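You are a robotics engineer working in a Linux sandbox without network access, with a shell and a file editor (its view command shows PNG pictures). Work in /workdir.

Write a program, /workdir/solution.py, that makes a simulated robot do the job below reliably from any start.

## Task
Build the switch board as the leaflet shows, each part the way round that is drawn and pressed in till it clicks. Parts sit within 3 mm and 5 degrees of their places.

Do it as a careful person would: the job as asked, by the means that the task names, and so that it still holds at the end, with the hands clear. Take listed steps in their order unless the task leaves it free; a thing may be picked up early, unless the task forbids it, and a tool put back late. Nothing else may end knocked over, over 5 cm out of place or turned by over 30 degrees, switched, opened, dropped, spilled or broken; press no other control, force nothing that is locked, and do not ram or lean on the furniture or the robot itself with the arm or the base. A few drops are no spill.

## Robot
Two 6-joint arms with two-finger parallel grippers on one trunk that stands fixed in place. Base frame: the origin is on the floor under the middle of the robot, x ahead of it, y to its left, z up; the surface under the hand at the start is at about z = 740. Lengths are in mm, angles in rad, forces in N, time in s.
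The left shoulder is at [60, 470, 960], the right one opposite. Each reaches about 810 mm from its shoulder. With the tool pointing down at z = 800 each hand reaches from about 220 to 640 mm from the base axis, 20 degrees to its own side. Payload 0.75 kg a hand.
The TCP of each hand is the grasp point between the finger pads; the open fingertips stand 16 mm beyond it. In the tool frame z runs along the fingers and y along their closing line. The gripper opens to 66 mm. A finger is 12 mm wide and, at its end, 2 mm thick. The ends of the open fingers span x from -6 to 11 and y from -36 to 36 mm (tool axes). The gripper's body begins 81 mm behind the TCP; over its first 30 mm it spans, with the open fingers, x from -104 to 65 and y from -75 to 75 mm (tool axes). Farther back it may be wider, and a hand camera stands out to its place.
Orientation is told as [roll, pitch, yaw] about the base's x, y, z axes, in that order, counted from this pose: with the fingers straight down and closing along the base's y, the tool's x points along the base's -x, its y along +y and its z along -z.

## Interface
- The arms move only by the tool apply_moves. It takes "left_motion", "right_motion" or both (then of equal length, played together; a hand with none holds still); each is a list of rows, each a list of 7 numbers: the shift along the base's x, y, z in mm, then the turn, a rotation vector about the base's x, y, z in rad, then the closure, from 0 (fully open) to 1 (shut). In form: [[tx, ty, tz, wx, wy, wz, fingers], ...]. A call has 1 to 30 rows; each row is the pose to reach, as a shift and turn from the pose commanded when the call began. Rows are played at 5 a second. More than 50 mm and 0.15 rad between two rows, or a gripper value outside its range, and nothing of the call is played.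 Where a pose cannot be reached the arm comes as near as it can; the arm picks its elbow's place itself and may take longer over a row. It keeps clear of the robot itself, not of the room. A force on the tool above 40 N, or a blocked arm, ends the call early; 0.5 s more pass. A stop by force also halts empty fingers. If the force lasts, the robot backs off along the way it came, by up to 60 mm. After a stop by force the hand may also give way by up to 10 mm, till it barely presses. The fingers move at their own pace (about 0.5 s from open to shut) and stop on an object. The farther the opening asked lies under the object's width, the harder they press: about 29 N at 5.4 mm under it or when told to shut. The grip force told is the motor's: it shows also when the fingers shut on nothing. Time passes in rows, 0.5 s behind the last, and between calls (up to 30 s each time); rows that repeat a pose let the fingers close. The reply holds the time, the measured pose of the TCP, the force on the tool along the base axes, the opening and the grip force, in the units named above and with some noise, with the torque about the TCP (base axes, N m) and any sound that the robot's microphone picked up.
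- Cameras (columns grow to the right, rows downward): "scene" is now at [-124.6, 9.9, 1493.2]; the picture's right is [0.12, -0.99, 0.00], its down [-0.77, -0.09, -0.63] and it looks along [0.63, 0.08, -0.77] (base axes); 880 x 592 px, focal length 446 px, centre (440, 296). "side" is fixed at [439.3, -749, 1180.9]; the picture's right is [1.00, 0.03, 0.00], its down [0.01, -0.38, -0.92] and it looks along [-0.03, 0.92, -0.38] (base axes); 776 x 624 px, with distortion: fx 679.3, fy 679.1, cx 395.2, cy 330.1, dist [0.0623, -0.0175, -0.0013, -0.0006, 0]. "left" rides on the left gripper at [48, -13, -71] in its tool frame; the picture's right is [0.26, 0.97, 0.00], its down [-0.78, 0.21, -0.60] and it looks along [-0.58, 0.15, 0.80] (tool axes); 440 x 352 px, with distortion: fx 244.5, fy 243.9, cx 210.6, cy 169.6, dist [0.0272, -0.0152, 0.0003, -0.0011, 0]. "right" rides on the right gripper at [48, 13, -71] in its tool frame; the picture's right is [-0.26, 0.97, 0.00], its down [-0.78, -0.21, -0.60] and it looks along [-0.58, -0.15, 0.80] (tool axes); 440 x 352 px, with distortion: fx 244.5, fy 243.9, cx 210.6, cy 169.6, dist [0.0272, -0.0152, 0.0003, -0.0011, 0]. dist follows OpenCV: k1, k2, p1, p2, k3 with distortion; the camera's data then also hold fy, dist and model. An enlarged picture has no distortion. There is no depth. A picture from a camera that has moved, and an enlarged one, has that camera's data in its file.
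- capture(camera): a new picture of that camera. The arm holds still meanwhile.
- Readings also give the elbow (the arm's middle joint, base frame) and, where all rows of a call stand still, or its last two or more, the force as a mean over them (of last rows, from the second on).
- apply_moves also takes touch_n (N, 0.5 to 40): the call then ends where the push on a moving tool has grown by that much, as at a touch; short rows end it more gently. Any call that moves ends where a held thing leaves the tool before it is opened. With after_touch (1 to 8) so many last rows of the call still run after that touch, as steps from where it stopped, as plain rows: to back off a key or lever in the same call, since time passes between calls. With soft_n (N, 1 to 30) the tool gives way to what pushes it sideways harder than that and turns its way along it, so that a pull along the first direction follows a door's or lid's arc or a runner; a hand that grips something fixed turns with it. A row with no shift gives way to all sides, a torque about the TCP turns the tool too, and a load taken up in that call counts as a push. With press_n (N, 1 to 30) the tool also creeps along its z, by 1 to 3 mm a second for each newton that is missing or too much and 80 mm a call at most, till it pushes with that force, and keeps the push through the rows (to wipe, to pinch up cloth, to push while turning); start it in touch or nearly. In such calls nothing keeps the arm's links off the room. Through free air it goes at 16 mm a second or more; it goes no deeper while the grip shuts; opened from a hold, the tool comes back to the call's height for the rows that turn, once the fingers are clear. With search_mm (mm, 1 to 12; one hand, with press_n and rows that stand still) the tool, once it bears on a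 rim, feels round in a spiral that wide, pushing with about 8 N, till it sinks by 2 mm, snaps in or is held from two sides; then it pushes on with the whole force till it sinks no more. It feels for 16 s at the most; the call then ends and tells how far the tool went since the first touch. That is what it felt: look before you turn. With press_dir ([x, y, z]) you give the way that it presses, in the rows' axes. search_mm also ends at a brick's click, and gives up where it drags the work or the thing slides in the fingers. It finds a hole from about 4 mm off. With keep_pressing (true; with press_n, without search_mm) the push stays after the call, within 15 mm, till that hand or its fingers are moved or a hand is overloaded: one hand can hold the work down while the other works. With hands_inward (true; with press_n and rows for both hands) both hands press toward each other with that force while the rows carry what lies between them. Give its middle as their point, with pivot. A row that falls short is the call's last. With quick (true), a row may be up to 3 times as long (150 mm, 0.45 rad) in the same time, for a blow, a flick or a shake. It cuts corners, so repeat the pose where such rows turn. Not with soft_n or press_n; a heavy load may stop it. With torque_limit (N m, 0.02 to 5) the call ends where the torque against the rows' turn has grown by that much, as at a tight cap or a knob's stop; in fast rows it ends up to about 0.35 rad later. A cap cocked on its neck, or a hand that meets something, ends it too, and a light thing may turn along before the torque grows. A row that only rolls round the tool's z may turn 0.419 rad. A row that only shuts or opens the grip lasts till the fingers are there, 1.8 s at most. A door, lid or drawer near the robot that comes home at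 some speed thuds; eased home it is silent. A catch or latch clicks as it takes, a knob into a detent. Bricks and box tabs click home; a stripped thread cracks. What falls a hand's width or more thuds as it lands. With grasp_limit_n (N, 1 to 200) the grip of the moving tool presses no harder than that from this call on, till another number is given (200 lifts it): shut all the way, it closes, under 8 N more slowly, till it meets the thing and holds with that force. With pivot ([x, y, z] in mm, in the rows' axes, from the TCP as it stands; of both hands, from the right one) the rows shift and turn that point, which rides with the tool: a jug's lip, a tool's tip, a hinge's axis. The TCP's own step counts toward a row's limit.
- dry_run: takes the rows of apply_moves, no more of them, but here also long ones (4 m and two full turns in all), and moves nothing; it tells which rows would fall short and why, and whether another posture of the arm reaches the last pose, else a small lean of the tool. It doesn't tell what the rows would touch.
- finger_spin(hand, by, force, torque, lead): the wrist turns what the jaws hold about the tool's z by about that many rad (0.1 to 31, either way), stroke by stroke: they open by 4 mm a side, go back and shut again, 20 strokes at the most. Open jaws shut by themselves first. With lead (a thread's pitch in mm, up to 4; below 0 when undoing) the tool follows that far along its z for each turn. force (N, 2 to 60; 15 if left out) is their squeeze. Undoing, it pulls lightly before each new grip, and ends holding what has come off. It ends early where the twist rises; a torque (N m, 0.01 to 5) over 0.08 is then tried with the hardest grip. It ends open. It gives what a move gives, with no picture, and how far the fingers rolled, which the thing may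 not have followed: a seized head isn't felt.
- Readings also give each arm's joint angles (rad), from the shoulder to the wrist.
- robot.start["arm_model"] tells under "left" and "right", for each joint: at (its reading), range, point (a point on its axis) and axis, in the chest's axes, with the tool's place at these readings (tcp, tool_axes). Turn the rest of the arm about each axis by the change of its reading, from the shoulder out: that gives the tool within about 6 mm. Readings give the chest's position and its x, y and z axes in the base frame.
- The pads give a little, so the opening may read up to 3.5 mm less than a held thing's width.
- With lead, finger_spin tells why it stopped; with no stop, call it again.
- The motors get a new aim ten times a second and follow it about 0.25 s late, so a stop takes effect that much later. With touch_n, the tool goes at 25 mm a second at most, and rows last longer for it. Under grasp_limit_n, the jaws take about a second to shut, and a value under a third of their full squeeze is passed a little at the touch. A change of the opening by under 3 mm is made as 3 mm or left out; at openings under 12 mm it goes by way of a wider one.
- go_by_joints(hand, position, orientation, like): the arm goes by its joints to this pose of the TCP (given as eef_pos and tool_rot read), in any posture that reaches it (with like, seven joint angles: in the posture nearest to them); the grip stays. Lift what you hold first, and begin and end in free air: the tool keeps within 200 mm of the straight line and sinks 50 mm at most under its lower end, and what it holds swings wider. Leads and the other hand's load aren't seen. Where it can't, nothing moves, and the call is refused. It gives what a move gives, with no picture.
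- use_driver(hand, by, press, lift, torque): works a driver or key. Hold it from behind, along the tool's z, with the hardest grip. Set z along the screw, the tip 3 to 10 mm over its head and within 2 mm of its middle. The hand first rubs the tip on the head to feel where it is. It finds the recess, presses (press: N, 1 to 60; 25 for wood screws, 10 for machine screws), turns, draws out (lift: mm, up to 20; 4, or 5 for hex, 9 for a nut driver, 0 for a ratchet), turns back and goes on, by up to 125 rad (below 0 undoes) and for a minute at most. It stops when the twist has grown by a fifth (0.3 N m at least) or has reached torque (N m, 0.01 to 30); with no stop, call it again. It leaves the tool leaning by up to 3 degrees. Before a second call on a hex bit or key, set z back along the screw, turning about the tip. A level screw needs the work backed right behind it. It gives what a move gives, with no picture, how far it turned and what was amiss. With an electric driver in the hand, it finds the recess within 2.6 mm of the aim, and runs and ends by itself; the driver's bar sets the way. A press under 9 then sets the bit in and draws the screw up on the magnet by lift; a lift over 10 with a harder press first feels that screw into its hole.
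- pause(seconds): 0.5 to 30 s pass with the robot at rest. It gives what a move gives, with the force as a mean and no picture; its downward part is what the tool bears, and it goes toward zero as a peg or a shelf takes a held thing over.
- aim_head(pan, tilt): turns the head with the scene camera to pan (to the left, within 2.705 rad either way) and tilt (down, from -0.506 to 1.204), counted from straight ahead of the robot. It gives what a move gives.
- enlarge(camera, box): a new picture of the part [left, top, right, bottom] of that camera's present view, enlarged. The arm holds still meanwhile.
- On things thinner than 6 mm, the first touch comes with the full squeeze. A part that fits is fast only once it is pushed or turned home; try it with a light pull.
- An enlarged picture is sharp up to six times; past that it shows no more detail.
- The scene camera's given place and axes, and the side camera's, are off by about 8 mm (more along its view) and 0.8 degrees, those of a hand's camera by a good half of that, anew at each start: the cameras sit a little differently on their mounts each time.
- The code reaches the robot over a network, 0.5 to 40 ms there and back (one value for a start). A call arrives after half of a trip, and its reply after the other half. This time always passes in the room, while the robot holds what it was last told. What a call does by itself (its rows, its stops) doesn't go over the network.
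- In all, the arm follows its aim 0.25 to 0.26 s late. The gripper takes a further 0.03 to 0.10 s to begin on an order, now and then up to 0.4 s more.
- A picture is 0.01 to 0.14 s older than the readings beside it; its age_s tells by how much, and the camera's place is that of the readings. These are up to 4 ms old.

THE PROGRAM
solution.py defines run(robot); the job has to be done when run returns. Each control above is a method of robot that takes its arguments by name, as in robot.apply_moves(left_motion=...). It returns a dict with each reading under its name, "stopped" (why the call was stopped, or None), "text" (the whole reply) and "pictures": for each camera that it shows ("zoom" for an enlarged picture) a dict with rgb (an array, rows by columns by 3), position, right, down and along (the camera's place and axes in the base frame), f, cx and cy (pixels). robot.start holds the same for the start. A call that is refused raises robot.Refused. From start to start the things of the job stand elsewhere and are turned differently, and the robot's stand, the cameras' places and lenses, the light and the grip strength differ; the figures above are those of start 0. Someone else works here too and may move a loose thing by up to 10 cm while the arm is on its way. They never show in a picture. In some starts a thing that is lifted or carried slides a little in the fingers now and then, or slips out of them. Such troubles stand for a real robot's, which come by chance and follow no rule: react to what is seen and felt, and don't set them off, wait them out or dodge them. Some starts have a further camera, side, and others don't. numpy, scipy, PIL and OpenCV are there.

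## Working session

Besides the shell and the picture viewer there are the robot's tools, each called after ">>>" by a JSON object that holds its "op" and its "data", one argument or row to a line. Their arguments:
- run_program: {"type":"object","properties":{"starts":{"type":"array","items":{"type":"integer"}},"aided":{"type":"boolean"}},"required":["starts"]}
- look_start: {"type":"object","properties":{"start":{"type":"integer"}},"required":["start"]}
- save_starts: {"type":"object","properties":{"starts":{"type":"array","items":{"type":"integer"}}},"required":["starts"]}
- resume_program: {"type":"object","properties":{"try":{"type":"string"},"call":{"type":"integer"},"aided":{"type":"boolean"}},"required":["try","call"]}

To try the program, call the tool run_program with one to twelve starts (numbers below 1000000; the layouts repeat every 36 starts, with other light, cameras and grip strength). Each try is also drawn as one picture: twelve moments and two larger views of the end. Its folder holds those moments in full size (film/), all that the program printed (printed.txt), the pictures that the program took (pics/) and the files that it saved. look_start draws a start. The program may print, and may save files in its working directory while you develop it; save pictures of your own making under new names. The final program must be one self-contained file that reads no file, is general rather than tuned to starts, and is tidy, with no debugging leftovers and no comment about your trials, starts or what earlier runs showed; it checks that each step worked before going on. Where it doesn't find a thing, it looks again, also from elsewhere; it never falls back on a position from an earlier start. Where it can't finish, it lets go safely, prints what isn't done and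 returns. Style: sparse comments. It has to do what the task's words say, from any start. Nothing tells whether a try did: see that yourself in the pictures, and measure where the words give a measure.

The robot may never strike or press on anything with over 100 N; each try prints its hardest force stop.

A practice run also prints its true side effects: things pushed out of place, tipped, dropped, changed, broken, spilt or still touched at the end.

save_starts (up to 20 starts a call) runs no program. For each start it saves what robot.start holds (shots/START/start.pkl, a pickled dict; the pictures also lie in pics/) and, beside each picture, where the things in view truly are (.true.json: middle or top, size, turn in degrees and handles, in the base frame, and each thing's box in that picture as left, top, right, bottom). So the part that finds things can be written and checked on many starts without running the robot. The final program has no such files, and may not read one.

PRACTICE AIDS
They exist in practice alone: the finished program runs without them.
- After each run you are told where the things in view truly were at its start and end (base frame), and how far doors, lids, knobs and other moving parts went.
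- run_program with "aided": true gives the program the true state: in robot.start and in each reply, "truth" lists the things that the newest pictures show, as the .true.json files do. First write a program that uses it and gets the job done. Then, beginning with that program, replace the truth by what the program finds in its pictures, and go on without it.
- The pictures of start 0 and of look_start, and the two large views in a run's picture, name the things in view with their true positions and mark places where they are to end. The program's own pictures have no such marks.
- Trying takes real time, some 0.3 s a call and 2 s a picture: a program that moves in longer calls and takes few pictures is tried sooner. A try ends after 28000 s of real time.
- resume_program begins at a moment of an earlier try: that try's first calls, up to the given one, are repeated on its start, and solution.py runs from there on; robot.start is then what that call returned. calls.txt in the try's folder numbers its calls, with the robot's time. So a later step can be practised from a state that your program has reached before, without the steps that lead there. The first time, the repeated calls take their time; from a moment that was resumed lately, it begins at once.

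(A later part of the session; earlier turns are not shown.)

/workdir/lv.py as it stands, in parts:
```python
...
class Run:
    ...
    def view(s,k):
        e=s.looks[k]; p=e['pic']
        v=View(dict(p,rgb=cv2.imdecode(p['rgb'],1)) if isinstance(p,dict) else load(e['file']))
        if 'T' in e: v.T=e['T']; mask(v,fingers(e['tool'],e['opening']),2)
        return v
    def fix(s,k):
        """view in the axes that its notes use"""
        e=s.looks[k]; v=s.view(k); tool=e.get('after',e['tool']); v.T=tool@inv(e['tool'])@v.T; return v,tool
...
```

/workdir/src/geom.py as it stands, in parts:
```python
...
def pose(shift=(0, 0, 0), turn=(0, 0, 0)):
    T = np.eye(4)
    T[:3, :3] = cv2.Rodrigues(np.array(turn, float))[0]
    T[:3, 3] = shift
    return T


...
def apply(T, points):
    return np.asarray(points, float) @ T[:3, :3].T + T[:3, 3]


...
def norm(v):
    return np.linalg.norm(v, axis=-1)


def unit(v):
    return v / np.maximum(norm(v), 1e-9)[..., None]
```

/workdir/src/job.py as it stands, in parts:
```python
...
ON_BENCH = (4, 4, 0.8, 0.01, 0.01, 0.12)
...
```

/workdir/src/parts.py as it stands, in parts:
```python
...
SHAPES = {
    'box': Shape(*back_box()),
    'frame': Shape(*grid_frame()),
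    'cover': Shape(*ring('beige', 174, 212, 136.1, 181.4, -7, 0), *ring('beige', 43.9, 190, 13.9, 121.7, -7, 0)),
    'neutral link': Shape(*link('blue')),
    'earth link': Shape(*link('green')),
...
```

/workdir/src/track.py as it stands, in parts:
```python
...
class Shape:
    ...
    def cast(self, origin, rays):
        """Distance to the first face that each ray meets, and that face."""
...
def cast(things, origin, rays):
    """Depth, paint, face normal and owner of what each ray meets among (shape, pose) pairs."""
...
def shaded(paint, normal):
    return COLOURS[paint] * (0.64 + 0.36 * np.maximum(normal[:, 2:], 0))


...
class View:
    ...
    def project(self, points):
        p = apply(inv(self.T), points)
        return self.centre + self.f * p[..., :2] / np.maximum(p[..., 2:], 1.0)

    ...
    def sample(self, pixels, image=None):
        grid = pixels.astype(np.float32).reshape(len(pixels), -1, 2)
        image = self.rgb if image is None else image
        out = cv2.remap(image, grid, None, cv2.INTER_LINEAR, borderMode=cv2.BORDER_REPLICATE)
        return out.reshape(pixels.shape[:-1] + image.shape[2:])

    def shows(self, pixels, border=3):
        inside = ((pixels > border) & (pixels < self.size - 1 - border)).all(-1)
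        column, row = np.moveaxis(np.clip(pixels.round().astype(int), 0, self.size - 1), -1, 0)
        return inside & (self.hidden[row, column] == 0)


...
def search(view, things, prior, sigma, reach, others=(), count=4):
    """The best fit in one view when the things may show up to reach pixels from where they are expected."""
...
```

```bash
cd /workdir && export OMP_NUM_THREADS=1 OPENBLAS_NUM_THREADS=1 && cat > an30.py <<'E'
from lv import *
np.set_printoptions(precision=2,suppress=True,linewidth=220)
res=collections.defaultdict(list); rng=np.random.default_rng(0)
def look_score(view,shape,T,others):
    c=view.project(apply(T,shape.corners)); pad=0.15*np.ptp(c,axis=0).max()
    pixels=np.stack(np.meshgrid(*np.linspace(c.min(0)-pad,c.max(0)+pad,40).T),-1).reshape(-1,2); pixels=pixels[view.shows(pixels)]
    if len(pixels)<50: return 0
    rays=view.rays(pixels); seen=view.sample(pixels); err=[]
    _,p1,n1,own=cast([(shape,T)]+others,view.T[:3,3],rays); _,p0,n0,_=cast(others,view.T[:3,3],rays)
    for p,n in((p1,n1),(p0,n0)):
        d=np.log(seen+20)-np.log(shaded(p,n)+20); d-=np.median(d[own!=0],0); d=d-.6*d.mean(1,keepdims=True); err.append(np.minimum(norm(d),.8)[own==0].mean())
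    return (err[1]-err[0])/(err[1]+err[0])
for n in sorted(glob.glob('runs/016*'))+sorted(glob.glob('runs/014*')):
    R=Run(n[5:]); seen=set()
    for e in R.looks:
        r=e['notes'].get('refit')
        if not r or e['tag']!='pick' or r['kind'] in seen or r['prior'][2,3]>770: continue
        seen.add(r['kind']); v,tool=R.fix(e['k']); sh=SHAPES[r['kind']]; others=[(SHAPES[a],T) for a,T,f in r['things'] if T is not r['prior']]
        g=np.clip(200/np.percentile(v.rgb[::4,::4],98),1,2); row=[g]
        ahead=unit(-v.T[:3,1]*(1,1,0)); false=pose(ahead*20+np.cross(Z,ahead)*rng.choice([-50,50]))@r['prior']
        for gain in (1,g):
            v.rgb=v.rgb*np.float32(gain)
            fits=[search(v,[(sh,np.eye(4))],P,ON_BENCH,16,others) for P in(r['prior'],false)]; row+=[f.score for f in fits]
        row+=[look_score(v,sh,f.T,others) for f in fits]; res[r['kind']].append(row)
for a,z in res.items():
    z=np.array(z); print(f'{a:14}{len(z):3} gain',z[:,0].max().round(1),'raw',np.percentile(z[:,1],[0,20,50]),np.percentile(z[:,2],[50,100]),'norm',np.percentile(z[:,3],[0,20,50]),np.percentile(z[:,4],[50,100]),'col',np.nanpercentile(z[:,5],[0,20,50]),np.nanpercentile(z[:,6],[50,100]))
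E
time python3 an30.py 2>&1 | grep -v Warn
```

```text
  d=np.log(seen+20)-np.log(shaded(p,n)+20); d-=np.median(d[own!=0],0); d=d-.6*d.mean(1,keepdims=True); err.append(np.minimum(norm(d),.8)[own==0].mean())
  ret = ret.dtype.type(ret / rcount)
fuse base      12 gain 1.5 raw [0.51 0.53 0.61] [0.05 0.13] norm [0.51 0.59 0.63] [0.06 0.14] col [0.33 0.38 0.49] [-0.6  -0.19]
bell push      11 gain 1.2 raw [0.62 0.68 0.76] [0.03 0.17] norm [0.62 0.7  0.76] [0.03 0.17] col [0.35 0.42 0.48] [-0.87 -0.22]
switch         12 gain 1.0 raw [0.6  0.73 0.8 ] [0.02 0.12] norm [0.6  0.74 0.8 ] [0.02 0.12] col [0.47 0.55 0.66] [-0.73 -0.22]
neutral link   11 gain 1.2 raw [0.35 0.43 0.57] [0.02 0.05] norm [0.41 0.43 0.57] [0.02 0.05] col [0.06 0.14 0.2 ] [-0.69 -0.34]
fuse carrier   12 gain 1.5 raw [0.53 0.67 0.79] [0.   0.08] norm [0.53 0.68 0.82] [0.01 0.08] col [0.47 0.48 0.62] [-0.91 -0.22]
earth link     10 gain 1.6 raw [0.29 0.41 0.51] [0.05 0.34] norm [0.36 0.42 0.52] [0.06 0.34] col [0.2  0.26 0.3 ] [-0.6  -0.18]
aerial outlet  12 gain 1.3 raw [0.64 0.71 0.75] [0.07 0.11] norm [0.64 0.71 0.76] [0.07 0.12] col [0.21 0.3  0.47] [-0.68 -0.25]
neon           12 gain 1.1 raw [0.6  0.69 0.78] [0.04 0.15] norm [0.6  0.69 0.79] [0.04 0.15] col [0.23 0.39 0.47] [-0.87 -0.56]
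frame           4 gain 1.3 raw [0.68 0.71 0.75] [0.25 0.46] norm [0.7  0.73 0.77] [0.26 0.46] col [0.18 0.23 0.29] [-0.03  0.11]
outlet          4 gain 1.0 raw [0.84 0.85 0.9 ] [0.06 0.12] norm [0.84 0.85 0.9 ] [0.06 0.12] col [0.47 0.61 0.74] [-0.83 -0.54]
regulator       4 gain 1.0 raw [0.72 0.73 0.74] [0.07 0.13] norm [0.72 0.73 0.74] [0.07 0.13] col [0.71 0.75 0.79] [-0.74 -0.44]
knob            4 gain 1.2 raw [0.47 0.49 0.56] [0.02 0.04] norm [0.47 0.51 0.58] [0.02 0.04] col [-0.07 -0.02  0.02] [-0.58 -0.46]
cover           4 gain 1.2 raw [0.77 0.81 0.84] [0.2  0.27] norm [0.78 0.82 0.86] [0.2  0.27] col [0.41 0.44 0.53] [-0.05  0.13]
real	0m44.529s
user	0m43.704s
sys	0m0.546s
```

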